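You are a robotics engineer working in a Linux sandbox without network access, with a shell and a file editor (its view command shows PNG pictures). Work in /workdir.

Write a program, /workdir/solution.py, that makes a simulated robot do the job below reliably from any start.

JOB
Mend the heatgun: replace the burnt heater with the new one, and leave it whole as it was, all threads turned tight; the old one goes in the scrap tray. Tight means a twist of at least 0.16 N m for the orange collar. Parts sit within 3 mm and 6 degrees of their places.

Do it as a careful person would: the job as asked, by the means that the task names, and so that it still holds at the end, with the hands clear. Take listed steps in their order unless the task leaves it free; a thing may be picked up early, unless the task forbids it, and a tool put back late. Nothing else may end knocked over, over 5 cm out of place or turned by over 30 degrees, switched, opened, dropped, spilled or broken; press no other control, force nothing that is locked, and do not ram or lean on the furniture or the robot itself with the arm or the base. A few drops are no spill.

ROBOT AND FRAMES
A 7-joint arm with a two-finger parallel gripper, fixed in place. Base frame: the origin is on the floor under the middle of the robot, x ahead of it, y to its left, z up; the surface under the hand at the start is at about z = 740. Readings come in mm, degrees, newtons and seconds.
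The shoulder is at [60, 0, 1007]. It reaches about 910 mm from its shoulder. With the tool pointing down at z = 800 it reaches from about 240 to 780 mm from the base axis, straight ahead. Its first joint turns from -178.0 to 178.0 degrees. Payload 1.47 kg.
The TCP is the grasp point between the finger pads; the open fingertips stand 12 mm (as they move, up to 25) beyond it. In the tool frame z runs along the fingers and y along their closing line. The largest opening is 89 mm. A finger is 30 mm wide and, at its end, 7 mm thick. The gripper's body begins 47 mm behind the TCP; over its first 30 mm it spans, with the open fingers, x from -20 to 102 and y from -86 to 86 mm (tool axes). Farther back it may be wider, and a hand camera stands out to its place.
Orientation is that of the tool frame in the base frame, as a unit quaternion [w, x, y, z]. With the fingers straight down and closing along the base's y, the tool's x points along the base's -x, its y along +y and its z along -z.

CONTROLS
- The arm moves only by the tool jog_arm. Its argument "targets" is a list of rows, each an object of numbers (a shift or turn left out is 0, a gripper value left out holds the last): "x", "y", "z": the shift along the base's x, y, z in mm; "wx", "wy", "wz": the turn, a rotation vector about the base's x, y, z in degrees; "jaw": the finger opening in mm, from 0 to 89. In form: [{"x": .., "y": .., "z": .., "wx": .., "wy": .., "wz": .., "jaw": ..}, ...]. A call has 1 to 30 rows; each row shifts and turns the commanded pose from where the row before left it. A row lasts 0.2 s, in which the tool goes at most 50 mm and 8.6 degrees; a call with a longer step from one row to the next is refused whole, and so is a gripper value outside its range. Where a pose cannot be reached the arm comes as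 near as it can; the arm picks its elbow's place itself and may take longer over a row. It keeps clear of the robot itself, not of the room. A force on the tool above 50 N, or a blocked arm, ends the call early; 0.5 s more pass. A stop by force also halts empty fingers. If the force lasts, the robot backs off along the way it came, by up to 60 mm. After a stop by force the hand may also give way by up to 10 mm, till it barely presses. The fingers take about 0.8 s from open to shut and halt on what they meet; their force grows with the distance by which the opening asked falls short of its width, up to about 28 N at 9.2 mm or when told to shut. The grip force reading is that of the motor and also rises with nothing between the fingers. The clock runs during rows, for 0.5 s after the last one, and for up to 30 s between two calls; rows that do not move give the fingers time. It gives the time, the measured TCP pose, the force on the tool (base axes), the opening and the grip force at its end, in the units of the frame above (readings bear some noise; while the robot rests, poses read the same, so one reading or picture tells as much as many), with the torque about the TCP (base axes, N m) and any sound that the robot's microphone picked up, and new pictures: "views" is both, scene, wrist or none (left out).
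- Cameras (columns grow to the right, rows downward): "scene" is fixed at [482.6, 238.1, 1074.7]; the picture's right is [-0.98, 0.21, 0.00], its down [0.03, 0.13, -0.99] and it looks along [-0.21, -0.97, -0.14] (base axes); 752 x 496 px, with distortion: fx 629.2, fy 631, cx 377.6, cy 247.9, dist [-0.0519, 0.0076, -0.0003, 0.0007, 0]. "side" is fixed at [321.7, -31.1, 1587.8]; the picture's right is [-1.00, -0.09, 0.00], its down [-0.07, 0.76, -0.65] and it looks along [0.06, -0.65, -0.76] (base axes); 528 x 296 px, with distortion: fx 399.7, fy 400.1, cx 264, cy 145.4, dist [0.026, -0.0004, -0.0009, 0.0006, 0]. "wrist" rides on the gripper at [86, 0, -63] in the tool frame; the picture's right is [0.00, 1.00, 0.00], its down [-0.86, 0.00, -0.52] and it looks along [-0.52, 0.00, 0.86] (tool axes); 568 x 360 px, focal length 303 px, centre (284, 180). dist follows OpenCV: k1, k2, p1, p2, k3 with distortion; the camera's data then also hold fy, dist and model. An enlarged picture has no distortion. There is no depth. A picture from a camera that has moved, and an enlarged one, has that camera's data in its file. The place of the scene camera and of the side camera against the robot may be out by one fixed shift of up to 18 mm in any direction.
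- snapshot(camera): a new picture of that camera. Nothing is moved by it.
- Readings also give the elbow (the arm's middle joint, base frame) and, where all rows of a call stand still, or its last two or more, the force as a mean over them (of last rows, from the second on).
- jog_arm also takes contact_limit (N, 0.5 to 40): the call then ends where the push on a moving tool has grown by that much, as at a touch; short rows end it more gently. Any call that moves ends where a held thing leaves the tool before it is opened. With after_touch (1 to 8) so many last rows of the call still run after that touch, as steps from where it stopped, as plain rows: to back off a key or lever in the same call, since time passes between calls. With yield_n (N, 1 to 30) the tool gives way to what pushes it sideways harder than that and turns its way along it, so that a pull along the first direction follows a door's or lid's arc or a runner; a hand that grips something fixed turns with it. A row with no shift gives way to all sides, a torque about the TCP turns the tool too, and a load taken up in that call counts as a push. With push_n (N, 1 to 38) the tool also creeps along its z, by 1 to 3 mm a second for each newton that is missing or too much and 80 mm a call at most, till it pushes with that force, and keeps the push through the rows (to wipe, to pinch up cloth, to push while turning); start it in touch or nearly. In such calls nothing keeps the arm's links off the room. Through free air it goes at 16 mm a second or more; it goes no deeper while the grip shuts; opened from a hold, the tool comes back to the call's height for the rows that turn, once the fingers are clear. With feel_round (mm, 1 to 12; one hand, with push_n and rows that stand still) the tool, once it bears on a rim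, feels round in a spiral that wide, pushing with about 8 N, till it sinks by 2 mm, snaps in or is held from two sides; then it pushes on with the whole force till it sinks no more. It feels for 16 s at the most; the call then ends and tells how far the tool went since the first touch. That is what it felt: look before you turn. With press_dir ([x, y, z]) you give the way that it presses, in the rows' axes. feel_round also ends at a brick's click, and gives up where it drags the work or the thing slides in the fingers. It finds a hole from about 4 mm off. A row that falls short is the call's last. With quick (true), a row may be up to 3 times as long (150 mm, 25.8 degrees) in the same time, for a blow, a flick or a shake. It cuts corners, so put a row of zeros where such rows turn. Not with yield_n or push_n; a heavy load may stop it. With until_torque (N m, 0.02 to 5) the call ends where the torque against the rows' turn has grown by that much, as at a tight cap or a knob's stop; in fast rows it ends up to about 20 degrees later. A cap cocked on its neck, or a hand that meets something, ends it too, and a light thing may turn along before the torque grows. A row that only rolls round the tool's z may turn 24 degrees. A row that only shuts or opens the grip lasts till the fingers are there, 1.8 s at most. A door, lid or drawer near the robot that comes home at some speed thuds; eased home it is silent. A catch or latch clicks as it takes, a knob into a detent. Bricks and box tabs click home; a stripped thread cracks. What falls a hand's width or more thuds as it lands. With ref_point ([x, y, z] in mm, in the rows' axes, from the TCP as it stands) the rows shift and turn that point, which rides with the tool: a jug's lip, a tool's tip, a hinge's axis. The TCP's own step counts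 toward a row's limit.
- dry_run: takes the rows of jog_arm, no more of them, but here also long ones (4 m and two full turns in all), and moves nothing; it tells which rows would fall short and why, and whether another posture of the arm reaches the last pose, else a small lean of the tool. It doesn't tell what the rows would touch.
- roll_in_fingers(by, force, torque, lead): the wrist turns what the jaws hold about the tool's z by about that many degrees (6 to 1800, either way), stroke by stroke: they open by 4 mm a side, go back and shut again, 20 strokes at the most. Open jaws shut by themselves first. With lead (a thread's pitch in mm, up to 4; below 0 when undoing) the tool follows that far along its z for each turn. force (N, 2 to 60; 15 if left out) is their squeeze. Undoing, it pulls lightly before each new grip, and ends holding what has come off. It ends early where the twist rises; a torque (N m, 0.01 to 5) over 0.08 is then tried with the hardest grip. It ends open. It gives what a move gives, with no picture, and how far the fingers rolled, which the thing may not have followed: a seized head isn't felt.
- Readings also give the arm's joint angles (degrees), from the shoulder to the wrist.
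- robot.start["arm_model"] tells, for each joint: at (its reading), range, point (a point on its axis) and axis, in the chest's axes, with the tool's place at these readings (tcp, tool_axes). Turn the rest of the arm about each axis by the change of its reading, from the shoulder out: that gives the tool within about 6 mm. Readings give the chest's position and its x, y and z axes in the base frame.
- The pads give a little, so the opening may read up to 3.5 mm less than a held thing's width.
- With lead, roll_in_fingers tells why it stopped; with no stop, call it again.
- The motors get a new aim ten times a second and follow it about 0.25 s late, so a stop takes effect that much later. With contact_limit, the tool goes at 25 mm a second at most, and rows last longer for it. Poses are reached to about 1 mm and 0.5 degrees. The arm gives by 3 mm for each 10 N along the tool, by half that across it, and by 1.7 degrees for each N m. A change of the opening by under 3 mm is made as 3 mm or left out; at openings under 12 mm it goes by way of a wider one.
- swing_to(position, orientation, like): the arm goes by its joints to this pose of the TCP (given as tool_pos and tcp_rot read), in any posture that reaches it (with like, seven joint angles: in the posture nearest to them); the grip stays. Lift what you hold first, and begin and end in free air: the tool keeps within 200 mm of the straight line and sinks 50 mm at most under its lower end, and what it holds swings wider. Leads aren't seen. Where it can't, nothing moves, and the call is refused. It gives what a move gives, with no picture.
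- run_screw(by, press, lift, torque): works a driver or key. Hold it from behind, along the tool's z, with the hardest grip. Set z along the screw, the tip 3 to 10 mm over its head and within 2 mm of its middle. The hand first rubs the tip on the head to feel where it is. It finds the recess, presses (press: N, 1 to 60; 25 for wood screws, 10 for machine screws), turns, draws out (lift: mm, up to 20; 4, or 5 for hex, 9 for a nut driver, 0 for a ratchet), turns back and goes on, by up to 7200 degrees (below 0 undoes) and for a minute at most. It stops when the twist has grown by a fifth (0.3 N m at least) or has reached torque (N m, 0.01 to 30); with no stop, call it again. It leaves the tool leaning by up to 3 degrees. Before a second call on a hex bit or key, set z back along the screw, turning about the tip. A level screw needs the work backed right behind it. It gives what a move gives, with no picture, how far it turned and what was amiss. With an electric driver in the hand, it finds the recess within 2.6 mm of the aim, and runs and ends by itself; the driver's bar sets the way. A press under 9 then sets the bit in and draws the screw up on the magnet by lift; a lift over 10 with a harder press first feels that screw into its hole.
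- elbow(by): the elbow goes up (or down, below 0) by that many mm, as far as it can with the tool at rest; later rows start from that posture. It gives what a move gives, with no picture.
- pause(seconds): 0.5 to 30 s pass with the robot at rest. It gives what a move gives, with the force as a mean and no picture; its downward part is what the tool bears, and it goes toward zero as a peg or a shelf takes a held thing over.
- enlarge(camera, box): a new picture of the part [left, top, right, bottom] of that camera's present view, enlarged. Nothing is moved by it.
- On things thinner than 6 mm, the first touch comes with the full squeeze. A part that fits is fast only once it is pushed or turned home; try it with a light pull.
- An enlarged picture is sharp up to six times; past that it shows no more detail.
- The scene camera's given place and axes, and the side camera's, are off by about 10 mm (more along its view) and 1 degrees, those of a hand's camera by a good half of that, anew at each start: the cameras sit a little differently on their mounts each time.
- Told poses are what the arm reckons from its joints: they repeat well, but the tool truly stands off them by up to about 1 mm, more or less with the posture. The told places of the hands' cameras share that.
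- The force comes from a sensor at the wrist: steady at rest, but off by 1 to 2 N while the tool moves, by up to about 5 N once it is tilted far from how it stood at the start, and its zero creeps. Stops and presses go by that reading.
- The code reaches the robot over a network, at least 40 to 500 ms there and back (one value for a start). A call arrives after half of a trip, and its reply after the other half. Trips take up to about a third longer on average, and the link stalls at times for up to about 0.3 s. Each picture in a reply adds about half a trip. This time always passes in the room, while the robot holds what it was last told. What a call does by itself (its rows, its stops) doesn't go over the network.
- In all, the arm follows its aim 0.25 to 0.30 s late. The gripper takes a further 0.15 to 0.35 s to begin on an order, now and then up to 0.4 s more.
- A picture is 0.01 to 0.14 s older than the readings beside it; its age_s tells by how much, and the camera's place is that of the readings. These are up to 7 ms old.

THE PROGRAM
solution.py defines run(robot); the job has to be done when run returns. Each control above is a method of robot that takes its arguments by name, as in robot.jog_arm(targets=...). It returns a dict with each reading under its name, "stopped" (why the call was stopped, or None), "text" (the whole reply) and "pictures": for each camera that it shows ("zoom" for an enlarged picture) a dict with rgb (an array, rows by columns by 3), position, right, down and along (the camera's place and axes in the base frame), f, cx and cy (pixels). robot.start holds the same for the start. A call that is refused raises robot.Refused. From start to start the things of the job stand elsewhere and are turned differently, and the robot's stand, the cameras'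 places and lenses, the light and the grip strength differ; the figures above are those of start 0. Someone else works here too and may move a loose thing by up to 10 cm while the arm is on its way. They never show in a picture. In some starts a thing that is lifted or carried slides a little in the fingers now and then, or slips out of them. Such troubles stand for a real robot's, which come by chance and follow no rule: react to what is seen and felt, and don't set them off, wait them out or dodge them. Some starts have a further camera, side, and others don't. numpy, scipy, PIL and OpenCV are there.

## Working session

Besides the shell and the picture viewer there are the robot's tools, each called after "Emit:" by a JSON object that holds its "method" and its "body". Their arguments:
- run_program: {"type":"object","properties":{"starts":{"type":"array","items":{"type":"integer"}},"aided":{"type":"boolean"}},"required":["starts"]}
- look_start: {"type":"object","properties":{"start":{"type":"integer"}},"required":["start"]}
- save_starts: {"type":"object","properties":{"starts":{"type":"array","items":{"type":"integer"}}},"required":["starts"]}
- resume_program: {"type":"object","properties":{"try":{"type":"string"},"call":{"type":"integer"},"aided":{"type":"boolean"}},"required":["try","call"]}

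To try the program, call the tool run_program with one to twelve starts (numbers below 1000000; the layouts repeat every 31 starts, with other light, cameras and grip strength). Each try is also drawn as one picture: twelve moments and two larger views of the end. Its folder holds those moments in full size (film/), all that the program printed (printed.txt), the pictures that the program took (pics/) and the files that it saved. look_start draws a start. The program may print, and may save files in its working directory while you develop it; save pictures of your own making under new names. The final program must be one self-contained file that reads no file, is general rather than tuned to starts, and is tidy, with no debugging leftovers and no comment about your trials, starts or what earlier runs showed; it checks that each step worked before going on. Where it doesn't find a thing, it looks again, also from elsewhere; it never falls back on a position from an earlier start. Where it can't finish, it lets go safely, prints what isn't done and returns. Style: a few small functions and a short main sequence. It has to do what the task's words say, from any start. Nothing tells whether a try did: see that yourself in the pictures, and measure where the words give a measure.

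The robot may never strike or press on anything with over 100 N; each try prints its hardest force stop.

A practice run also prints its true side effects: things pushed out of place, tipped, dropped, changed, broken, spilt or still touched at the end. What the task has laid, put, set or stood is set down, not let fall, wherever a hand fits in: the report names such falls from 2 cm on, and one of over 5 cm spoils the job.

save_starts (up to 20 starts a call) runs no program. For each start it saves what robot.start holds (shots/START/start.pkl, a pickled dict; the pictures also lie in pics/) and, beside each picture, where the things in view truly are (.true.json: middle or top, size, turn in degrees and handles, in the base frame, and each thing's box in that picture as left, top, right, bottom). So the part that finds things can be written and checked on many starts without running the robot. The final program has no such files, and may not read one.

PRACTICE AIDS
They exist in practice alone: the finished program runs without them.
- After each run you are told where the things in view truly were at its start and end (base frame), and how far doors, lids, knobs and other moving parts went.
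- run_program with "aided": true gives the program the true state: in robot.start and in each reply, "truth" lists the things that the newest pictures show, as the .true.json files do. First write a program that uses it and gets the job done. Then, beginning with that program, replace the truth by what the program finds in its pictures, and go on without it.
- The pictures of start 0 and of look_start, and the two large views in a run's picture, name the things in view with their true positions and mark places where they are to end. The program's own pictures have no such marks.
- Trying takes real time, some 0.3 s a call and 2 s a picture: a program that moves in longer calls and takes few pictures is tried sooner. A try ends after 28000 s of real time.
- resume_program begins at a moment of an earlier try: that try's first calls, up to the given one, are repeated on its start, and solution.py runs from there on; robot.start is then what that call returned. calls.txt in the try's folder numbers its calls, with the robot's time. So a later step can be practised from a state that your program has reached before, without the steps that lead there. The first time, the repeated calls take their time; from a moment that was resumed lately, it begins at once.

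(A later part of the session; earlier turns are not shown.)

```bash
         ("put the burnt heater in the scrap tray", scrap_old_heater),
         ("fit the new heater", fit_new_heater),
         ("put the sleeve and the spacer back", lambda job: put_on(job, STACK, SOCKET + 6)),
         ("put the barrel back", lambda job: put_on(job, BARREL, SOCKET)),
         ("tighten the collar", tighten_collar)]


def run(robot):
    job = Job(robot)
    for number, (name, step) in enumerate(STEPS):
        try:
            step(job)
        except Trouble as trouble:
            print(f"Stopped: {trouble}. Not done: {', '.join(name for name, _ in STEPS[number:])}.")
            return
    job.arm.rise()
    print("The heatgun is mended.")
E
python3 - <<'E'
s=open('/workdir/src/a_arm.py').read()
s=s.replace('''arm's way
''','''arm's way
FIRM = 0.3              # N m: the twist that the collar is given, well over the 0.16 asked
TRAY_RIM = TABLE + 30
# the gun's plate, clamps and handle: from, to (along the handle), half width, height
GUN_BLOCKS = [(-52, 150, 45, 5), (-42, 0, 10, 32), (98, 122, 27, 32), (0, 150, 18, 68)]
CAMERA = np.array([86.0, 0.0, -63.0])
CAMERA_AXES = np.array([[0, 1, 0], [-0.856, 0, -0.517], [-0.517, 0, 0.856]]).T
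''',1)
open('/workdir/src/a_arm.py','w').write(s)
E
cat > ex/h.py <<'E'


# ======== development harness
import pickle as _pk, traceback as _tb, sys as _sys
np.set_printoptions(precision=1,suppress=True,linewidth=200)
_out=open('out.txt','w'); _S=dict(n=0,truth={},t=0,job=None,pic=0)
def _log(*a): print(*a,file=_out,flush=True)
class _Spy:
    def __init__(s,r): s._r=r; s.start=r.start; s.Refused=r.Refused
    def __getattr__(s,n):
        f=getattr(s._r,n)
        def g(**k):
            _S['n']+=1
            try: r=f(**k)
            except s.Refused as e: _log('   #%d %s REFUSED %s'%(_S['n'],n,e)); raise
            if r.get('truth'):
                _S['now']={t['name']:t for t in r['truth']}; _S['truth'].update(_S['now'])
            if 'time_s' in r:
                _S['t']=r['time_s']; fr=_sys._getframe(1); names=[]
                while fr and len(names)<3:
                    nm=fr.f_code.co_name
                    if nm not in ('follow','<genexpr>','move','go','w','<lambda>'): names.append(nm)
                    fr=fr.f_back
                _log('   #%d %.0fs %s p%s F%s Tz%.2f w%.1f q%s %s %s %s'%(_S['n'],r['time_s'],'<'.join(names[:2]),np.array(r['tool_pos']),np.array(r['wrist_force']),r['ft_torque'][2],r['grip_width'],str([round(q) for q in r['joint angles']]).replace(' ',''),('STOP '+r['stopped'][:60]) if r['stopped'] else '',('HEARD '+str(r['heard'])) if r.get('heard') else '',r.get('hardest press of base, trunk or arm so far','')))
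            return r
        return g
_TN={'new heater':'heater','burnt heater':'burnt heater','collar':'orange collar','sleeve with the spacer':'brown sleeve','barrel with the collar':'steel barrel','sleeve':'brown sleeve','spacer':'blue spacer','barrel':'steel barrel'}
_fit=fit
def fit(view,part,pose,*a,**k):
    p,s=_fit(view,part,pose,*a,**k); t=_S.get('now',{}).get(_TN.get(part.name)); e=''
    if t:
        c=p.foot+t['size'][2]/2*p.axis; e='ERR %s tilt %.1f/%s'%(c-t['centre'],np.degrees(np.arccos(p.axis[2])),t['tilt'])
    im=view.picture['rgb'][:,:,::-1].copy()
    for c,px,n,sp in outline(view,part,p):
        for q in px[::2]: cv2.circle(im,(int(q[0]*16),int(q[1]*16)),12,(0,255,0),-1,cv2.LINE_AA,4)
    _S['pic']+=1; cv2.imwrite('fit%03d.jpg'%_S['pic'],im)
    _log('  fit%03d #%d %s %s s%.2f foot%s moved%s turn%.1f %s'%(_S['pic'],_S['n'],_sys._getframe(1).f_code.co_name,part.name,s,p.foot,p.foot-pose.foot,np.degrees(np.arccos(min(1,p.axis@pose.axis))),e))
    return p,s
_choose=choose
def choose(job,options,without=None):
    b=_choose(job,options,without); _log('  choose',len(options),b and ('%.1f'%b[0],b[1],'head %.0f lean %.0f'%(wrap(heading_of(b[2][:,1])+90-job.arm.bearing(b[1])),np.degrees(np.arctan2(b[2][2,0],-b[2][2,2]))),b[3:])); return b
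_T=Trouble.__init__
def _ti(s,*a): _log('TROUBLE',type(s).__name__,*a); _T(s,*a)
Trouble.__init__=_ti
def _wrap(name,f):
    def w(job):
        _S['job']=job; _log('STEP',name,'call',_S['n'],'t',_S['t']); f(job)
        if name.startswith('find'):
            _log('  gun',job.gun,'mount',job.mount,'handle %.0f'%job.handle,'tray',job.tray is not None and job.tray.mean(0))
            cv2.imwrite('map.png',np.dstack([job.bare*120,np.clip((job.heights()-TABLE)*3,0,255),job.board*.9])[::-1].astype(np.uint8))
        _log('  state',_S['n'],{k:(v['centre'],v['tilt']) for k,v in _S['truth'].items() if 'centre' in v and k!='leaflet'})
    return name,w
STEPS=[_wrap(*s) for s in STEPS]
_run=run
def run(robot):
    try: _run(_Spy(robot))
    except Exception: _log(_tb.format_exc()); print('CRASH',_tb.format_exc()[-300:])
E
cat > mk.sh <<'E'
cd /workdir; cat src/[a-e]_*.py $1 > solution.py; python3 -m py_compile solution.py
E
sh mk.sh ex/h.py; python3 -m pyflakes solution.py 2>&1 | head
cat > t8.py <<'E'
from off import *
class R: pass
bad=0
for i in range(31):
    r=R(); r.start=start(i); job=Job(r); T=truth(i); job.gun=at(T['orange collar']['centre'],SOCKET); job.handle=T['orange collar']['yaw']; job.board=np.zeros((CELLS,CELLS))
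    t=T.get('gun scrap') or dict(top=[120,-673,744],yaw=126); job.tray=cv2.boxPoints(((t['top'][0],t['top'][1]),(150,110),t['yaw']))
    h=T['heater']; o=''; t0=time.time()
    for d in (0,180):
        ax=spin((h['yaw']+d-16*(i==8))*UP)@spin([0,6,0])[:,0]; pose=Pose(np.array(h['centre'])-37.5*ax,ax)
        ops=[]
        for cost,turn,lean in ANY_GRASP:
            for raised in (0,4.5):
                p,Rr,op=lying_grasp(NEW,pose,heading_of(ax)+turn,lean,45<abs(turn)<135,raised); tw=wrap(heading_of(ax)+turn-job.arm.bearing(p))
                ops.append((cost+raised/2+abs(tw)/60,p,Rr,op,turn,lean,raised,round(tw)))
        b=choose(job,ops); o+=' | %s'%(b and (round(b[0],1),b[4:]),)
    print(i,int(job.arm.radius(pose.foot)),o.replace('np.float64',''),'%.1fs'%(time.time()-t0))
E
python3 t8.py
```

```text
python3.13: No module named pyflakes
0 793  | ((2.1), (0, 25, 0, 49)) | ((1.8), (180, 20, 0, 50)) 0.2s
1 812  | ((3.7), (-90, 30, 0, 12)) | ((3.7), (90, 30, 0, 12)) 0.2s
2 718  | ((0.9), (180, 10, 0, 26)) | ((1.2), (0, 15, 0, 26)) 0.2s
3 834  | ((4.3), (-90, 35, 0, -36)) | ((4.3), (90, 35, 0, -36)) 0.2s
4 825  | ((3.7), (-90, 30, 0, -14)) | ((3.7), (90, 30, 0, -14)) 0.2s
5 810  | ((4.3), (187, 40, 0, -31)) | ((4.5), (7, 45, 0, -31)) 0.2s
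6 667  | ((0.3), (180, 0, 0, -17)) | ((0.3), (0, 0, 0, -16)) 0.2s
7 738  | ((1.4), (180, 15, 0, -40)) | ((1.7), (0, 20, 0, -40)) 0.2s
8 635  | ((5.9), (-97, 25, 0, -57)) | ((5.9), (83, 25, 0, -57)) 0.7s
9 762  | ((2.7), (90, 10, 0, 13)) | ((2.7), (-90, 10, 0, 13)) 0.2s
10 758  | ((1.3), (180, 20, 0, 19)) | ((1.6), (0, 25, 0, 18)) 0.2s
11 724  | ((1.2), (180, 10, 0, 42)) | ((1.4), (0, 15, 0, 41)) 0.2s
12 805  | ((3.3), (-90, 25, 0, 2)) | ((3.3), (90, 25, 0, 2)) 0.2s
13 577  | ((2.7), (-90, 5, 0, 24)) | ((2.7), (90, 5, 0, 24)) 0.3s
14 848  | ((5.7), (14, 35, 0, -28)) | ((4.1), (187, 35, 0, -35)) 0.2s
15 756  | ((1.2), (0, 10, 0, 43)) | ((3.1), (173, 15, 0, 36)) 0.2s
16 791  | ((2.4), (0, 30, 0, -56)) | ((2.2), (180, 25, 0, -56)) 0.2s
17 755  | ((1.2), (180, 20, 0, -15)) | ((1.5), (0, 25, 0, -15)) 0.2s
18 556  | ((0.0), (0, 0, 0, 2)) | ((0.0), (180, 0, 0, 2)) 0.2s
19 663  | ((1.4), (180, 0, 0, 81)) | ((1.3), (0, 0, 0, 80)) 0.2s
20 719  | ((4.1), (-83, 5, 0, 4)) | ((4.1), (97, 5, 0, 4)) 0.2s
21 770  | ((3.1), (-90, 15, 0, -21)) | ((3.1), (90, 15, 0, -21)) 0.2s
22 500  | ((0.0), (180, 0, 0, 2)) | ((0.0), (0, 0, 0, 2)) 0.2s
23 775  | ((0.8), (0, 10, 0, 16)) | ((0.5), (180, 5, 0, 16)) 0.2s
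24 773  | ((0.6), (0, 10, 0, -5)) | ((2.2), (173, 5, 0, -12)) 0.3s
25 570  | ((1.2), (0, 0, 0, 74)) | ((1.3), (180, 0, 0, 75)) 0.2s
26 754  | ((1.4), (0, 10, 0, -52)) | ((1.4), (180, 10, 0, -53)) 0.2s
27 526  | ((1.5), (0, 10, 0, -57)) | ((1.5), (180, 10, 0, -58)) 0.2s
28 722  | ((3.1), (90, 0, 0, 65)) | ((3.1), (-90, 0, 0, 65)) 0.3s
29 724  | ((0.8), (180, 10, 0, 20)) | ((1.1), (0, 15, 0, 20)) 0.2s
30 769  | ((2.9), (-90, 15, 0, 11)) | ((2.9), (90, 15, 0, 11)) 0.2s
```

```bash
cd /workdir && wc -l src/*.py ex/h.py && cat src/a_arm.py src/b_see.py
```

```text
  177 src/a_arm.py
  189 src/b_see.py
  246 src/c_bench.py
  181 src/d_handle.py
  204 src/e_steps.py
   57 ex/h.py
 1054 total
"""Mend the heatgun: swap its burnt heater for the new one and screw it together again.

Lengths are in mm, angles in degrees, all in the base frame. A part is a solid of
revolution, and its pose is the middle of its foot and the direction of its axis.
"""
from collections import namedtuple

import cv2
import numpy as np
from scipy.optimize import least_squares, minimize
from scipy.spatial.transform import Rotation

UP = np.array([0.0, 0.0, 1.0])
FLAT = np.eye(3)[:2]
TABLE = 740.0
SOCKET = TABLE + 88     # face of the gun's socket
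HIGH = TABLE + 275      # height at which the hand travels
TOP, SIDE = 10, 68      # lean of the hand when it works from above and from the side
MAST = 108              # bearing beyond which the robot's own mast is in the arm's way
FIRM = 0.3              # N m: the twist that the collar is given, well over the 0.16 asked
TRAY_RIM = TABLE + 30
# the gun's plate, clamps and handle: from, to (along the handle), half width, height
GUN_BLOCKS = [(-52, 150, 45, 5), (-42, 0, 10, 32), (98, 122, 27, 32), (0, 150, 18, 68)]
CAMERA = np.array([86.0, 0.0, -63.0])
CAMERA_AXES = np.array([[0, 1, 0], [-0.856, 0, -0.517], [-0.517, 0, 0.856]]).T


class Trouble(Exception):
    """A step did not work out."""


class Dropped(Trouble):
    """The held part has left the fingers."""


# ---------------------------------------------------------------- geometry

def spin(vector):
    return Rotation.from_rotvec(vector, degrees=True).as_matrix()


def unit(vector):
    return vector / np.linalg.norm(vector)


def level(heading):
    return spin(heading * UP)[:, 0]


def heading_of(vector):
    return np.degrees(np.arctan2(vector[1], vector[0]))


def wrap(angle):
    return (angle + 180) % 360 - 180


def at(point, z):
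    return np.array([point[0], point[1], z])


def aim(heading, lean=0.0):
    """Tool axes with the fingers leaning toward a heading and the camera on that side."""
    return spin(heading * UP) @ spin([0, -lean, 0]) @ np.diag([1.0, -1.0, -1.0])


def fingertip(opening):
    """How far the fingers end beyond the TCP; they swing on parallel links."""
    return np.sqrt(55 ** 2 - (opening / 2 - 9) ** 2) - 30


# ---------------------------------------------------------------- the arm

class Arm:
    """The robot's controls, with the commanded pose (p, R) kept track of."""

    def __init__(self, robot):
        self.robot = robot
        self.shoulder = np.add(robot.start["chest position"], robot.start["arm_model"]["point"][1])
        self.read(robot.start)
        self.p, self.R = self.tcp, self.axes

    def read(self, reply):
        w, x, y, z = reply["tcp_rot"]
        self.tcp, self.axes = np.array(reply["tool_pos"]), Rotation.from_quat([x, y, z, w]).as_matrix()
        self.force, self.torque = np.array(reply["wrist_force"]), np.array(reply["ft_torque"])
        self.width, self.stopped = reply["grip_width"], reply["stopped"]
        if self.stopped:
            self.p, self.R = self.tcp, self.axes
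            if "left the tool" in self.stopped:
                raise Dropped("the part slipped out of the fingers")
        return not self.stopped

    def bearing(self, point):
        return heading_of(point - self.shoulder)

    def radius(self, point):
        return np.linalg.norm((point - self.shoulder)[:2])

    def polar(self, bearing, radius, z):
        return at(self.shoulder + radius * level(bearing), z)

    def reaches(self, p, R):
        """Whether the wrist can stand there, given the lengths of the links, clear of the mast."""
        wrist = p - 247 * R[:, 2]
        along = (wrist - self.shoulder) @ R[:, 2]
        across = np.linalg.norm(np.cross(wrist - self.shoulder, R[:, 2]))
        return np.hypot(along, across - 76) < 640 and self.radius(wrist) > 260 and self.bearing(wrist) < MAST

    def follow(self, poses, jaw=None, **guards):
        """Jog through the poses, one row each; False if the arm was stopped."""
        rows = []
        for p, R in poses:
            shift = np.round(p - self.p, 1)
            turn = np.round(Rotation.from_matrix(R @ self.R.T).as_rotvec(degrees=True), 1)
            self.p, self.R = self.p + shift, spin(turn) @ self.R
            rows.append(dict(zip(("x", "y", "z", "wx", "wy", "wz"), [*shift.tolist(), *turn.tolist()])))
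        if jaw is not None:
            rows[0]["jaw"] = float(jaw)
        return all(self.read(self.robot.jog_arm(targets=rows[i:i + 30], **guards))
                   for i in range(0, len(rows), 30))

    def move(self, p, R=None, step=25, **options):
        """Go straight to a pose; False if the arm was stopped."""
        turn = np.zeros(3) if R is None else Rotation.from_matrix(R @ self.R.T).as_rotvec(degrees=True)
        count = int(max(np.linalg.norm(p - self.p) / step, np.linalg.norm(turn) / 7)) + 1
        shares = np.arange(1, count + 1) / count
        return self.follow([(self.p + s * (p - self.p), spin(s * turn) @ self.R) for s in shares], **options)

    def go(self, p, R=None, **options):
        """Go straight to a pose through free air."""
        if not self.move(p, R, **options) or np.linalg.norm(self.tcp - p) > 8:
            self.p, self.R = self.tcp, self.axes
            raise Trouble("the arm did not get where it was sent")

    def jaw(self, opening):
        self.read(self.robot.jog_arm(targets=[{"jaw": float(opening)}, {}, {}]))
        return self.width

    def above(self, p, R):
        """The point at travelling height from which a pose is approached."""
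        top = at(p, max(p[2], HIGH))
        while self.radius(top) > 500 and not self.reaches(top, R):
            top = top - 10 * level(self.bearing(top))
        return top

    def rise(self):
        """Back out of the work and up to travelling height."""
        if self.p[2] < HIGH - 5:
            lift = self.p + min(70, HIGH - self.p[2]) * unit(UP - self.R[:, 2] * (self.R[2, 2] > -0.97))
            self.go(lift, step=15)
            self.go(self.above(lift, self.R))

    def swing(self, p, R):
        """Go by the joints through free air, into the arm's plain elbow-up posture."""
        x, y, z, w = Rotation.from_matrix(R).as_quat().tolist()
        base = self.bearing(p - 247 * R[:, 2])
        lean = np.degrees(np.arctan2(R[2, 0], -R[2, 2]))
        like = [base, 20, 0, 100, 0, 70 - 1.7 * lean, wrap(base - heading_of(R[:, 1]) - 90)]
        try:
            reply = self.robot.swing_to(position=p.tolist(), orientation=[w, x, y, z], like=[float(q) for q in like])
        except self.robot.Refused:
            return self.go(p, R)
        if not self.read(reply):
            raise Trouble("the arm was stopped on its way")
        self.p, self.R = p, R

    def travel(self, p, R):
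        """Go to a pose by way of the travelling height; a hand that keeps its attitude goes straight."""
        self.rise()
        top = self.above(p, R)
        if R[2, 2] < -0.97 and self.R[2, 2] < -0.97 and R[:, 1] @ self.R[:, 1] > 0.3:
            self.go(top, R)
        else:
            self.swing(top, R)
        if np.linalg.norm(top - p) > 1:
            self.go(p)


# ---------------------------------------------------------------- pictures and models

Pose = namedtuple("Pose", "foot axis")
# bands: (from, to, radius, colour) along the axis; the search goes by the colour of the first.
# grip, width, jaw: the height at which it is taken from above, its width there, and the opening asked.
# lying: the height of its foot when it lies on its side, and by how much its axis then dips.
Part = namedtuple("Part", "name bands grip width jaw lying")
NEW = Part("new heater", [(0, 10, 8.5, "brass"), (10, 16, 15.5, "white"), (16, 62.5, 10.2, "coil"),
                          (62.5, 75, 3.7, "white")], 50, 22, 0, (17, 6))
OLD = NEW._replace(name="burnt heater", bands=NEW.bands[:1] + [(*band[:3], "black") for band in NEW.bands[1:]])
STACK = Part("sleeve with the spacer", [(50, 61, 15.5, "blue"), (0, 50, 15.5, "brown")], 51, 31, 26, None)
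COLLAR = Part("collar", [(0, 19, 28.5, "orange")], None, 57, 0, None)
BARREL = Part("barrel with the collar", COLLAR.bands + [(19, 77, 18.8, "any"), (92, 100, 11, "any")], 65, 38, 0, None)

# hue, half its range and least saturation
HUES = {"orange": (-33, 20, 0.45), "red": (0, 13, 0.4), "teal": (172, 18, 0.3), "blue": (130, 25, 0.14),
        "brass": (-75, 15, 0.75), "brown": (-66, 15, 0.55), "wood": (-65, 18, 0.2)}
RING = np.column_stack([f(np.radians(np.arange(0, 360, 10))) for f in (np.cos, np.sin)])


def logs(rgb):
    return np.log(cv2.GaussianBlur(rgb.astype(np.float32), (0, 0), 0.8) + 4)


def wood_colour(rgb):
    """The bench's colour, against which all other colours are judged."""
    light = logs(rgb)
    red, blue = light[..., 0] - light[..., 1], light[..., 2] - light[..., 1]
    wood = (red > 0) & (red < 0.45) & (blue < -0.2) & (blue > -0.8) & (light[..., 1] > 3.8)
    return np.median(light[wood], axis=0)


def ramp(value, width):
    return np.clip(0.5 + value / width, 0, 1)


def sample(image, pixels):
    return cv2.remap(image, pixels[None].astype(np.float32), None, cv2.INTER_LINEAR,
                     borderMode=cv2.BORDER_REPLICATE)[0]


class View:
    """One picture of the hand camera. `mount` is the shift and turn by which its told place is off."""

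    def __init__(self, picture, wood, mount):
        self.picture, self.f, self.centre = picture, picture["f"], np.array([picture["cx"], picture["cy"]])
        self.remount(mount)
        light = logs(picture["rgb"]) - wood
        red, blue = light[..., 0] - light[..., 1] + 0.15, light[..., 2] - light[..., 1] - 0.32
        self.hue, self.sat, self.light = np.degrees(np.arctan2(blue, red)), np.hypot(red, blue), light[..., 1]
        self.tone = np.dstack([red, blue, 0.4 * self.light])

    def remount(self, mount):
        told = np.column_stack([self.picture[name] for name in ("right", "down", "along")])
        self.eye, self.axes = self.picture["position"] + told @ mount[:3], told @ spin(mount[3:])

    def pixels(self, points):
        local = (points - self.eye) @ self.axes
        return self.centre + self.f * local[..., :2] / np.maximum(local[..., 2:], 1)

    def points(self, pixels, z):
        """Where the rays through these pixels meet the level z."""
        flat = (pixels - self.centre) / self.f
        rays = flat @ self.axes[:, :2].T + self.axes[:, 2]
        return self.eye + rays * (z - self.eye[2]) / np.minimum(rays[..., 2:], -0.05)

    def scale(self, point):
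        return self.f / ((point - self.eye) @ self.axes[:, 2])

    def colour(self, name):
        """How much each pixel has this colour, from 0 to 1."""
        if name == "any":
            return np.ones_like(self.light)
        if name == "black":
            return ramp(-1.4 - self.light, 0.4)
        lit = ramp(self.light + (1.0 if name in ("white", "coil") else 1.7), 0.3)
        if name in ("white", "coil"):
            return ramp(0.24 - self.sat, 0.12) * lit
        hue, spread, least = HUES[name]
        return ramp(spread - abs(wrap(self.hue - hue)), 6) * ramp(self.sat - least, 0.1) * lit

    def blobs(self, name):
        """The largest patches of a colour, each as its pixels."""
        mask = cv2.morphologyEx((self.colour(name) > 0.5).astype(np.uint8), cv2.MORPH_OPEN, np.ones((3, 3)))
        labels = cv2.connectedComponents(mask)[1]
        return [np.argwhere(labels == label)[:, ::-1].astype(np.float32)
                for label in np.argsort(-np.bincount(labels.ravel())[1:])[:5] + 1]


def rims(band, pose):
    """Points on the two rims of a band."""
    across = unit(np.cross(pose.axis, [0.48, 0.6, 0.64]))
    ring = band[2] * RING @ np.array([across, np.cross(pose.axis, across)])
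    return np.vstack([pose.foot + height * pose.axis + ring for height in band[:2]])


def outline(view, part, pose):
    """The visible edges of each band: its colour, the pixels, their outward normals and their spacing."""
    eye = (view.eye - pose.foot) @ pose.axis
    nearer, edges = [], []
    for band in sorted(part.bands, key=lambda band: max(band[0] - eye, eye - band[1])):
        hull = cv2.convexHull(view.pixels(rims(band, pose)).astype(np.float32))[:, 0]
        sides = np.roll(hull, -1, axis=0) - hull
        lengths = np.hypot(*sides.T) + 1e-6
        normals, ends = sides[:, ::-1] * [1, -1] / lengths[:, None], np.cumsum(lengths)
        along = np.interp(np.linspace(0.005, 0.995, 100) * ends[-1], np.r_[0, ends], np.arange(len(hull) + 1))
        side = along.astype(int)
        pixels = hull[side] + (along - side)[:, None] * sides[side]
        seen = np.ones(len(pixels), bool)
        for other_normals, offsets in nearer:
            seen &= (pixels @ other_normals.T - offsets).max(axis=1) > 0
        nearer.append((normals, (normals * hull).sum(axis=1)))
        if seen.any():
            edges.append((band[3], pixels[seen], normals[side][seen], ends[-1] / 100))
    return edges


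def matcher(view, part, point, reach):
    """A function that scores a pose from 0 to 1: right colour inside, an edge within `reach` of the outline."""
    scale = view.scale(point)
    gap = max(1.0, reach * scale)
    tone = cv2.GaussianBlur(view.tone, (0, 0), gap / 2)
    colours = {band[3]: view.colour(band[3]) for band in part.bands}
    if "coil" in colours:
        colours["coil"] = cv2.dilate(colours["coil"], np.ones((int(scale) * 2 + 1,) * 2))
    colours = {name: cv2.GaussianBlur(image, (0, 0), gap / 2) for name, image in colours.items()}

    def score(pose):
        total = extent = 1e-6
        for colour, pixels, normals, spacing in outline(view, part, pose):
            change = sample(tone, pixels - gap * normals) - sample(tone, pixels + gap * normals)
            change = np.linalg.norm(change, axis=1)
            inside = sample(colours[colour], pixels - (gap + 0.5 * scale) * normals)
            total += spacing * np.sum(inside * change / (change + 0.2))
            extent += spacing * len(pixels)
        return total / extent
    return score


def length(part):
    return max(band[1] for band in part.bands)


def middle(part, pose):
    return pose.foot + length(part) / 2 * pose.axis


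def fit(view, part, pose, shifts, turns=()):
    """Shift and turn a pose along the given directions till it matches the picture; gives it and its score."""
    pivot, free = middle(part, pose), np.eye(len(shifts) + len(turns))

    def moved(x):
        turn = spin(x[len(shifts):] @ np.reshape(turns, (-1, 3)))
        return Pose(pivot + x[:len(shifts)] @ np.array(shifts) + turn @ (pose.foot - pivot), turn @ pose.axis)

    def cost(x):
        return (x @ x) * 2e-4 - score(moved(x))

    score = matcher(view, part, pivot, 3)
    best = min((a * free[0] + b * free[1] for a in range(-9, 10, 3) for b in range(-9, 10, 3)), key=cost)
    for reach in (2.5, 1.0, 0.4):
        score = matcher(view, part, pivot, reach)
        simplex = best + 1.5 * reach * np.vstack([0 * free[0], free])
        best = minimize(cost, best, method="Nelder-Mead",
                        options=dict(initial_simplex=simplex, xatol=0.1 * reach, fatol=1e-3)).x
    return moved(best), matcher(view, part, pivot, 1.0)(moved(best))


def resting_pose(view, part):
    """The pose, standing or lying on the bench, in which the part best matches the picture, and its score."""
    rests = [(0, UP)]
    if part.lying:
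        height, dip = part.lying
        rests += [(height, spin(heading * UP) @ spin([0, dip, 0])[:, 0]) for heading in range(0, 360, 10)]
    mark, poses = np.mean(part.bands[0][:2]), []
    for blob in view.blobs(part.bands[0][3])[:3]:
        pixel = np.array(cv2.minEnclosingCircle(blob)[0])
        poses += [Pose(view.points(pixel, TABLE + height + mark * axis[2]) - mark * axis, axis)
                  for height, axis in rests]
    if not poses:
        return None, 0
    pose = max(poses, key=matcher(view, part, poses[0].foot, 3))
    return fit(view, part, pose, FLAT, [] if standing(pose) else [UP])


def standing(pose):
    return pose.axis[2] > 0.7
```

```bash
cd /workdir && cat src/c_bench.py src/d_handle.py
```

```text
# ---------------------------------------------------------------- the bench as it is known

CELL, CELLS = 3.0, 400   # the map of the bench, centred on the gun
MATCH = 0.27             # least score of a part that counts as seen


class Job:
    """The arm, its camera, and what has been learnt about the bench."""

    def __init__(self, robot):
        self.robot, self.arm = robot, Arm(robot)
        self.lens = {key: robot.start["pictures"]["wrist"][key] for key in ("f", "cx", "cy")}
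        self.wood, self.mount = None, np.zeros(6)
        self.gun = self.handle = self.tray = self.board = self.bare = None
        self.places = {}               # name of a part on the bench: the part and its pose
        self.held = self.hold = None   # the part in the fingers, and its pose in the tool's axes

    def look(self, point=None, reach=60):
        """The hand camera's whole view, or an enlarged one that reaches so far round a point."""
        if point is None:
            picture = self.robot.snapshot(camera="wrist")["pictures"]["wrist"]
        else:
            x, y, depth = CAMERA_AXES.T @ (self.arm.axes.T @ (point - self.arm.tcp) - CAMERA) - self.mount[:3]
            centre, scale = np.array([self.lens["cx"], self.lens["cy"]]), self.lens["f"] / max(depth, 50)
            half = centre * np.clip(reach * scale / centre[1], 0.17, 1)
            pixel = np.clip(centre + scale * np.array([x, y]), half, 2 * centre - half)
            box = np.r_[pixel - half, pixel + half].astype(int).tolist()
            picture = self.robot.enlarge(camera="wrist", box=box)["pictures"]["zoom"]
        return View(picture, wood_colour(picture["rgb"]) if self.wood is None else self.wood, self.mount)

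    def overlook(self, point, distance=400):
        """The whole view from high above a point of the bench."""
        arm = self.arm
        R = aim(min(arm.bearing(point), MAST - 5), np.clip(arm.radius(point) / 18 - 8, 14, 40))
        camera = at(point, TABLE) - distance * R @ CAMERA_AXES @ unit([0, -0.12, 1])
        p = camera - R @ CAMERA
        arm.travel(arm.polar(min(arm.bearing(p), MAST - 5), np.clip(arm.radius(p), 400, 740), max(p[2], HIGH)), R)
        return self.look()

    def lookouts(self, first):
        """Views of the place where a thing is expected, and then of the whole bench."""
        yield self.overlook(first)
        bearing = self.arm.bearing(self.gun)
        for distance, radii in ((480, (620,)), (380, (760, 480))):
            for radius in radii:
                for turn in (0, -22, 22):
                    yield self.overlook(self.arm.polar(bearing + turn, radius, TABLE), distance)

    def cells(self, points):
        return (points[..., :2] - self.gun[:2]) @ spin(self.handle * UP)[:2, :2] / CELL + CELLS / 2

    def on_gun(self, along, across):
        """The point of the bench that lies so far along the gun's handle, and so far behind it."""
        offset = np.stack([along, across, 0 * along], axis=-1)
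        return at(self.gun, TABLE) + offset @ spin(self.handle * UP).T

    def grid(self):
        steps = (np.arange(CELLS) - CELLS / 2) * CELL
        return self.on_gun(*np.meshgrid(steps, steps))

    def heights(self, without=None):
        """The height of all known things over the map of the bench."""
        heights = TABLE + self.board

        def stamp(points, top):
            mask = np.zeros(heights.shape, np.uint8)
            cv2.fillConvexPoly(mask, cv2.convexHull(np.round(self.cells(points)).astype(np.int32)), 1)
            heights[mask > 0] = np.maximum(heights[mask > 0], top)

        for start, end, half, top in GUN_BLOCKS:
            stamp(self.on_gun(np.array([start, start, end, end]), np.array([-half, half, -half, half])), TABLE + top)
        stamp(self.gun[:2] + 30 * RING, SOCKET)
        if self.tray is not None:
            stamp(self.tray, TABLE + 4)
            for side in zip(self.tray, np.roll(self.tray, 1, axis=0)):
                stamp(np.array(side), TRAY_RIM)
        for part, pose in self.places.values():
            for band in part.bands * (part is not without):
                stamp(rims(band, pose), rims(band, pose)[:, 2].max())
        return heights


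def find_gun(job):
    """Look along the bench for the orange collar; gives its middle."""
    arm = job.arm
    bearing = min(arm.bearing(arm.p), MAST - 8)
    arm.go(at(arm.p, HIGH + 135), jaw=89)
    arm.go(arm.polar(bearing, 450, HIGH + 135))
    for turn in (0, 30, -30, 60, -60):
        if bearing + turn < MAST:
            arm.swing(arm.polar(bearing + turn, 500, HIGH + 215), aim(bearing + turn, 33))
            view = job.look()
            job.wood = wood_colour(view.picture["rgb"])
            for blob in view.blobs("orange")[:3]:
                point = view.points(np.array(cv2.minEnclosingCircle(blob)[0]), SOCKET)
                pose, score = fit(job.look(point, 70), COLLAR, Pose(point - 9 * UP, UP), FLAT)
                if score > MATCH and arm.radius(point) < 760:
                    return middle(COLLAR, pose)
    raise Trouble("the gun was not found")


def calibrate(job):
    """From views of the collar all round, work out both its place and how the camera sits on the hand."""
    arm, sightings = job.arm, []
    bearing, radius = arm.bearing(job.gun), arm.radius(job.gun)

    def misses(x):
        errors = [x[:3] / 20, x[3:6] / 2]
        for view, seen in sightings:
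            view.remount(x[:6])
            error = (at(x[6:], SOCKET + 0.5) - view.eye) @ view.axes - seen
            errors.append(error - 0.8 * unit(seen) * (error @ unit(seen)))   # distances are the least sure
        return np.concatenate(errors)

    for short, height, turn, lean in ((60, 100, 0, 30), (110, 0, 95, TOP), (20, -50, 100, TOP), (20, -50, 0, TOP),
                                      (20, -50, -100, TOP), (110, 0, -95, TOP), (150, 0, 0, 35)):
        arm.go(arm.polar(bearing, radius - short, HIGH + height), aim(bearing + turn, lean))
        view = job.look(job.gun, 55)
        shifts = [*view.axes.T[:2], 2 * unit(job.gun - view.eye)]
        pose, score = fit(view, COLLAR, Pose(job.gun - 9.5 * UP, UP), shifts)
        if score > MATCH:
            sightings.append((view, (middle(COLLAR, pose) - view.eye) @ view.axes))
            x = least_squares(misses, np.r_[job.mount, job.gun[:2]], loss="soft_l1", f_scale=0.5).x
            job.mount, job.gun = x[:6], at(x[6:], SOCKET)
    if len(sightings) < 5 or np.percentile(abs(misses(x)), 80) > 1.2:
        raise Trouble("the views of the collar do not agree")


def seen_as(job, view, colours):
    """The cells of the map that show one of these colours."""
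    mask = sum(view.colour(name) for name in colours)
    return cv2.remap(mask, view.pixels(job.grid()).astype(np.float32), None, cv2.INTER_LINEAR) > 0.5


def survey(job):
    """Map the gun's handle, the leaflet's board behind it and the bare bench."""
    outward = level(job.arm.bearing(job.gun))
    views = [job.overlook(job.gun + offset * outward, 520) for offset in (110, -170)]
    teal = views[0].points(np.argwhere(views[0].colour("teal") > 0.5)[:, ::-1], TABLE + 55) - job.gun
    teal = teal[abs(np.hypot(*teal.T[:2]) - 85) < 35]
    if len(teal) < 100:
        raise Trouble("the gun's handle was not found")
    job.handle = heading_of(np.median(teal, axis=0))
    job.bare = np.any([seen_as(job, view, ["wood"]) for view in views], axis=0)
    low = np.any([seen_as(job, view, ["wood", "red", "orange"]) for view in views], axis=0)
    low[:CELLS // 2 + int(50 / CELL)] = True
    board = cv2.morphologyEx((~cv2.medianBlur(low.astype(np.uint8), 3).astype(bool)).astype(np.uint8),
                             cv2.MORPH_CLOSE, np.ones((3, 3)))
    board = cv2.morphologyEx(board, cv2.MORPH_OPEN, cv2.getStructuringElement(cv2.MORPH_ELLIPSE, (17, 17)))
    job.board = np.minimum(2.2 * CELL * np.cumsum(board, axis=0), 270)
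    job.tray = tray_in(views[0]) if tray_in(views[1]) is None else tray_in(views[1])


def tray_in(view):
    """The corners of the scrap tray's rim, if the view shows all of it."""
    for blob in view.blobs("red")[:2]:
        box = cv2.minAreaRect(view.points(blob, TRAY_RIM - 3)[:, :2].astype(np.float32))
        if np.allclose(sorted(box[1]), (110, 150), atol=16):
            return cv2.boxPoints(box)
    return None


def find_tray(job):
    first = job.on_gun(np.array(250), np.array(0)) if job.tray is None else at(job.tray.mean(axis=0), TABLE)
    for view in job.lookouts(first):
        job.tray = tray_in(view)
        if job.tray is not None:
            return at(job.tray.mean(axis=0), TABLE + 4)
    raise Trouble("the scrap tray was not found")


def spot(job, part, view):
    """The part's pose, if it rests on the bench within this view."""
    for blob in view.blobs(part.bands[0][3]):
        point = view.points(np.array(cv2.minEnclosingCircle(blob)[0]), TABLE + 25)
        cell = job.cells(point).astype(int)
        if cell.min() >= 0 and cell.max() < CELLS and job.board[cell[1], cell[0]] < 120:
            pose, score = resting_pose(job.look(point, 90), part)
            if score > MATCH:
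                job.places[part.name] = part, pose
                return pose
    return None


def find(job, part):
    """Look for a part where it was last, and then elsewhere."""
    known = job.places.pop(part.name, None)
    for view in job.lookouts(middle(*known) if known else job.on_gun(np.array(150), np.array(20))):
        pose = spot(job, part, view)
        if pose:
            return pose
    raise Trouble(f"the {part.name} was not found")


def free_spot(job, room, wish):
    """The bare, well reached point of the bench that is nearest to the wish and has this much room."""
    grid = job.grid()
    free = job.bare & (job.heights() < TABLE + 1)
    space = CELL * cv2.distanceTransform(cv2.medianBlur(free.astype(np.uint8), 3), cv2.DIST_L2, 3)
    x, y = (grid - job.arm.shoulder).transpose(2, 0, 1)[:2]
    reached = (abs(np.hypot(x, y) - 530) < 130) & (np.degrees(np.arctan2(y, x)) < MAST - 1)
    cost = np.linalg.norm(grid - at(wish, TABLE), axis=2) + 10 * np.maximum(room - space, 0) + 1e4 * ~reached
    row, column = np.unravel_index(cost.argmin(), cost.shape)
    if space[row, column] < 45:
        raise Trouble("there is no free place on the bench")
    return grid[row, column]


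def hand_points(opening):
    """Points that fill the hand, in the tool's axes."""
    inner, tip = opening / 2, fingertip(opening)
    blocks = [(-38, 38, 0, 50, -200, -77), (-58, -38, 0, 15, -130, -85), (64, 104, 0, 20, -85, -45),
              (-130, 50, 0, 70, -290, -215), (-20, 20, 0, inner + 42, -77, -47),
              (-15, 15, inner, inner + 7, tip - 22, tip), (-15, 15, inner, inner + 15, tip - 45, tip - 22),
              (-18, 18, inner, inner + 30, -47, tip - 45)]
    points = np.vstack([np.stack(np.meshgrid(*[np.linspace(a, b, int((b - a) / 9) + 2) for a, b in
                                               np.reshape(block, (3, 2))]), axis=-1).reshape(-1, 3)
                        for block in blocks])
    return np.vstack([points, points * [1, -1, 1]])


def approach(p, R):
    """The point from which the hand comes in to a pose near the bench."""
    return p + 70 * unit(UP - R[:, 2])


def choose(job, options, without=None):
    """The cheapest of the options (cost, p, R, opening, ...) that is in reach and clear of things, or None."""
    arm, heights = job.arm, job.heights(without)
    maps = [cv2.dilate(heights, np.ones((size, size))) for size in (3, 9)]
    best, lowest = None, np.inf
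    for option in sorted(options, key=lambda option: option[0]):
        cost, p, R, opening = option[:4]
        near = approach(p, R)
        if cost >= lowest:
            break
        if abs(wrap(heading_of(R[:, 1]) + 90 - arm.bearing(p))) < 125 and arm.reaches(p, R) and arm.reaches(near, R):
            path = np.vstack([np.linspace(p, near, 4), np.linspace(near, arm.above(near, R), 5)[1:]])
            points = (path[:, None] + hand_points(opening) @ R.T).reshape(-1, 3)
            column, row = np.clip(np.round(job.cells(points)).astype(int), 0, CELLS - 1).T
            clear, roomy = [(points[:, 2] - ground[row, column]).min() > 1 for ground in maps]
            if clear and cost + 3 * (not roomy) < lowest:
                best, lowest = option, cost + 3 * (not roomy)
    return best


# ---------------------------------------------------------------- taking and placing

def held_pose(job):
    return Pose(job.arm.tcp + job.arm.axes @ job.hold.foot, job.arm.axes @ job.hold.axis)


def set_hold(job, pose):
    arm = job.arm
    job.hold = Pose((pose.foot - arm.tcp) @ arm.axes, pose.axis @ arm.axes)


def close_on(job, part, pose, width):
    """Shut the fingers on a part; they must stop at its width."""
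    arm = job.arm
    if abs(arm.jaw(part.jaw) - width + 1) > 3.5:
        arm.jaw(min(width + 18, 89))
        raise Trouble(f"the fingers did not close on the {part.name}")
    job.held = part
    job.places.pop(part.name, None)
    closing = arm.axes[:, 1]
    set_hold(job, Pose(pose.foot - closing * ((middle(part, pose) - arm.tcp) @ closing), pose.axis))


def let_go(job, room=16):
    arm = job.arm
    job.places[job.held.name] = job.held, held_pose(job)
    job.held = None
    arm.jaw(min(arm.width + room, 89))


def check_hold(job):
    """See how the part sits in the fingers now, for it may have slid."""
    arm, pose = job.arm, held_pose(job)
    view = job.look(middle(job.held, pose), 50)
    x, y, z = arm.axes.T
    pose, score = fit(view, job.held, pose, [x, z, 0.3 * y], [y])
    if score > 0.7 * MATCH:
        set_hold(job, pose)


def tool_for(job, target, R):
    """The tool's pose, turned as little from R as may be, that brings the held part to the target pose."""
    axis = R @ job.hold.axis
    turn = np.cross(axis, target.axis)
    R = spin(np.degrees(np.arctan2(np.linalg.norm(turn), axis @ target.axis)) * unit(turn + 1e-9)) @ R
    return target.foot - R @ job.hold.foot, R


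def lower(job, z, limit=4):
    """Lower the tool to the height z, and a little beyond, till it touches; gives how far above z it stopped."""
    arm = job.arm
    if arm.p[2] < z + 12 or arm.move(at(arm.p, z + 10), step=5, contact_limit=limit):
        arm.move(at(arm.p, z - 5), step=2, contact_limit=limit)
    return arm.tcp[2] - z


def take_upright(job, part, pose):
    """Take a standing part from above, after a last look at it."""
    arm = job.arm
    R = aim(arm.bearing(pose.foot), TOP)
    arm.travel(pose.foot + (length(part) + 35) * UP, R)
    arm.jaw(part.width + 30)
    seen, score = fit(job.look(middle(part, pose), 55), part, pose, FLAT)
    if score < 0.7 * MATCH:
        raise Trouble(f"the {part.name} is not where it was")
    arm.go(at(seen.foot, arm.p[2]), jaw=part.width + 18)
    if not arm.move(seen.foot + part.grip * UP, step=5, contact_limit=6):
        raise Trouble(f"the fingers met the {part.name} too early")
    close_on(job, part, seen, part.width)


def stand(job, foot, clearance):
    """Carry the held part over a point and lower it upright on to it; gives how far above it stopped."""
    arm = job.arm
    p, R = tool_for(job, Pose(foot + clearance * UP, UP), aim(arm.bearing(foot), TOP))
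    arm.travel(p, R)
    check_hold(job)
    p, R = tool_for(job, Pose(foot, UP), R)
    arm.go(p + clearance * UP, R)
    return lower(job, p[2])


def lying_grasp(part, pose, heading, lean, lengthwise, raised):
    """The tool's pose and opening for taking a lying part with the fingertips just clear of the bench."""
    R = aim(heading, lean)
    width = length(part) if lengthwise else part.width
    pad = np.array([[x, 0, fingertip(width) - z] for x in range(-15, 16, 3) for z in range(0, 30, 2)]) @ R.T
    tips = pad[pad[:, 2] < pad[:, 2].min() + 12].mean(axis=0)
    centre = middle(part, pose) + (0 if lengthwise else 5.5) * pose.axis
    return at(centre - tips, TABLE + 2.5 + raised - pad[:, 2].min()), R, min(width + 18, 89)


def take_lying(job, part, pose, grasps):
    """Take a lying part by the best of the grasps (cost, turn from its axis, lean); False if none is possible."""
    arm = job.arm

    def option(pose, cost, turn, lean, raised):
        lengthwise = 45 < abs(turn) < 135
        p, R, opening = lying_grasp(part, pose, heading_of(pose.axis) + turn, lean, lengthwise, raised)
        twist = abs(wrap(heading_of(pose.axis) + turn - arm.bearing(p)))
        return cost + raised / 2 + twist / 60, p, R, opening, lengthwise, (cost, turn, lean, raised)

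    best = choose(job, [option(pose, *grasp, raised) for grasp in grasps for raised in (0, 4.5)], part)
    if best is None:
        return False
    arm.travel(approach(*best[1:3]), best[2])
    arm.jaw(89)
    seen, score = fit(job.look(middle(part, pose), 60), part, pose, FLAT, [UP])
    if score < 0.8 * MATCH:
        raise Trouble(f"the {part.name} is not where it was")
    _, p, R, opening, lengthwise, _ = option(seen, *best[-1])
    arm.go(approach(p, R), R, jaw=opening)
    if not arm.move(p, step=4, contact_limit=5) and arm.tcp[2] > p[2] + 4:
        raise Trouble(f"the fingers met the {part.name} too early")
    skew = wrap(2 * (heading_of(seen.axis) - heading_of(R[:, 1]) + (0 if lengthwise else 90))) / 2
    axis = spin(-skew * UP) @ seen.axis
    close_on(job, part, Pose(middle(part, seen) - length(part) / 2 * axis, axis),
             length(part) if lengthwise else part.width)
    return True


def lay(job, options, slack):
    """Lay the held part down by the best of the options (cost, p, R, opening), till it touches."""
    arm = job.arm
    best = choose(job, options)
    if best is None:
        raise Trouble(f"there is no room to lay the {job.held.name} down")
    p, R = best[1:3]
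    arm.travel(approach(p, R), R)
    arm.go(p + 22 * UP, step=10)
    if lower(job, p[2], 3) > slack:
        raise Trouble(f"something is in the way of the {job.held.name}")
    let_go(job, 14)


ANY_GRASP = [(lean / 20 + abs(skew) / 4 + 2 * (turn % 180 > 0), turn + skew, lean)
             for turn in (0, 90, 180, -90) for skew in (0, -7, 7, -14, 14)[:3 if turn % 180 else 5]
             for lean in range(0, 56, 5)]


def upend(job, part):
    """Get a lying part into the side grip that holds it foot down; it is laid out anew first if need be."""
    arm = job.arm
    for _ in range(4):
        pose = find(job, part)
        if take_lying(job, part, pose, [(0, 0, SIDE - 90 - part.lying[1])]):
            return
        if not take_lying(job, part, pose, ANY_GRASP):
            raise Trouble(f"the {part.name} cannot be reached")
        pose, p, R = held_pose(job), arm.p, arm.R
        centre = free_spot(job, 85, arm.polar(arm.bearing(job.gun), 440, TABLE))
        options = []
        for off in range(-90, 91, 15):
            turn = spin((arm.bearing(centre) + off - heading_of(pose.axis)) * UP)
            options.append((abs(off) / 30, at(centre + turn @ (p - middle(part, pose)), p[2]), turn @ R, arm.width + 14))
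        lay(job, options, 8)
    raise Trouble(f"the {part.name} could not be turned upright")


def press(job, force, z):
    """Push the held part down, giving way sideways, till the push is that hard or the tool is down at z."""
    arm = job.arm
    rest = arm.force
    for _ in range(30):
        push = arm.force - rest
        if push[2] > force or arm.tcp[2] < z:
            break
        arm.move(arm.p + at(0.3 * push, -2))
    arm.move(arm.tcp, step=4)


def holds_fast(job, pull=3.5):
    """Try a light pull on what the fingers hold, and come back."""
    arm = job.arm
    start, height = arm.p, arm.tcp[2]
    arm.move(start + pull * UP, step=2)
    fast = arm.tcp[2] - height < pull / 2
    arm.move(start, step=2)
    return fast
```

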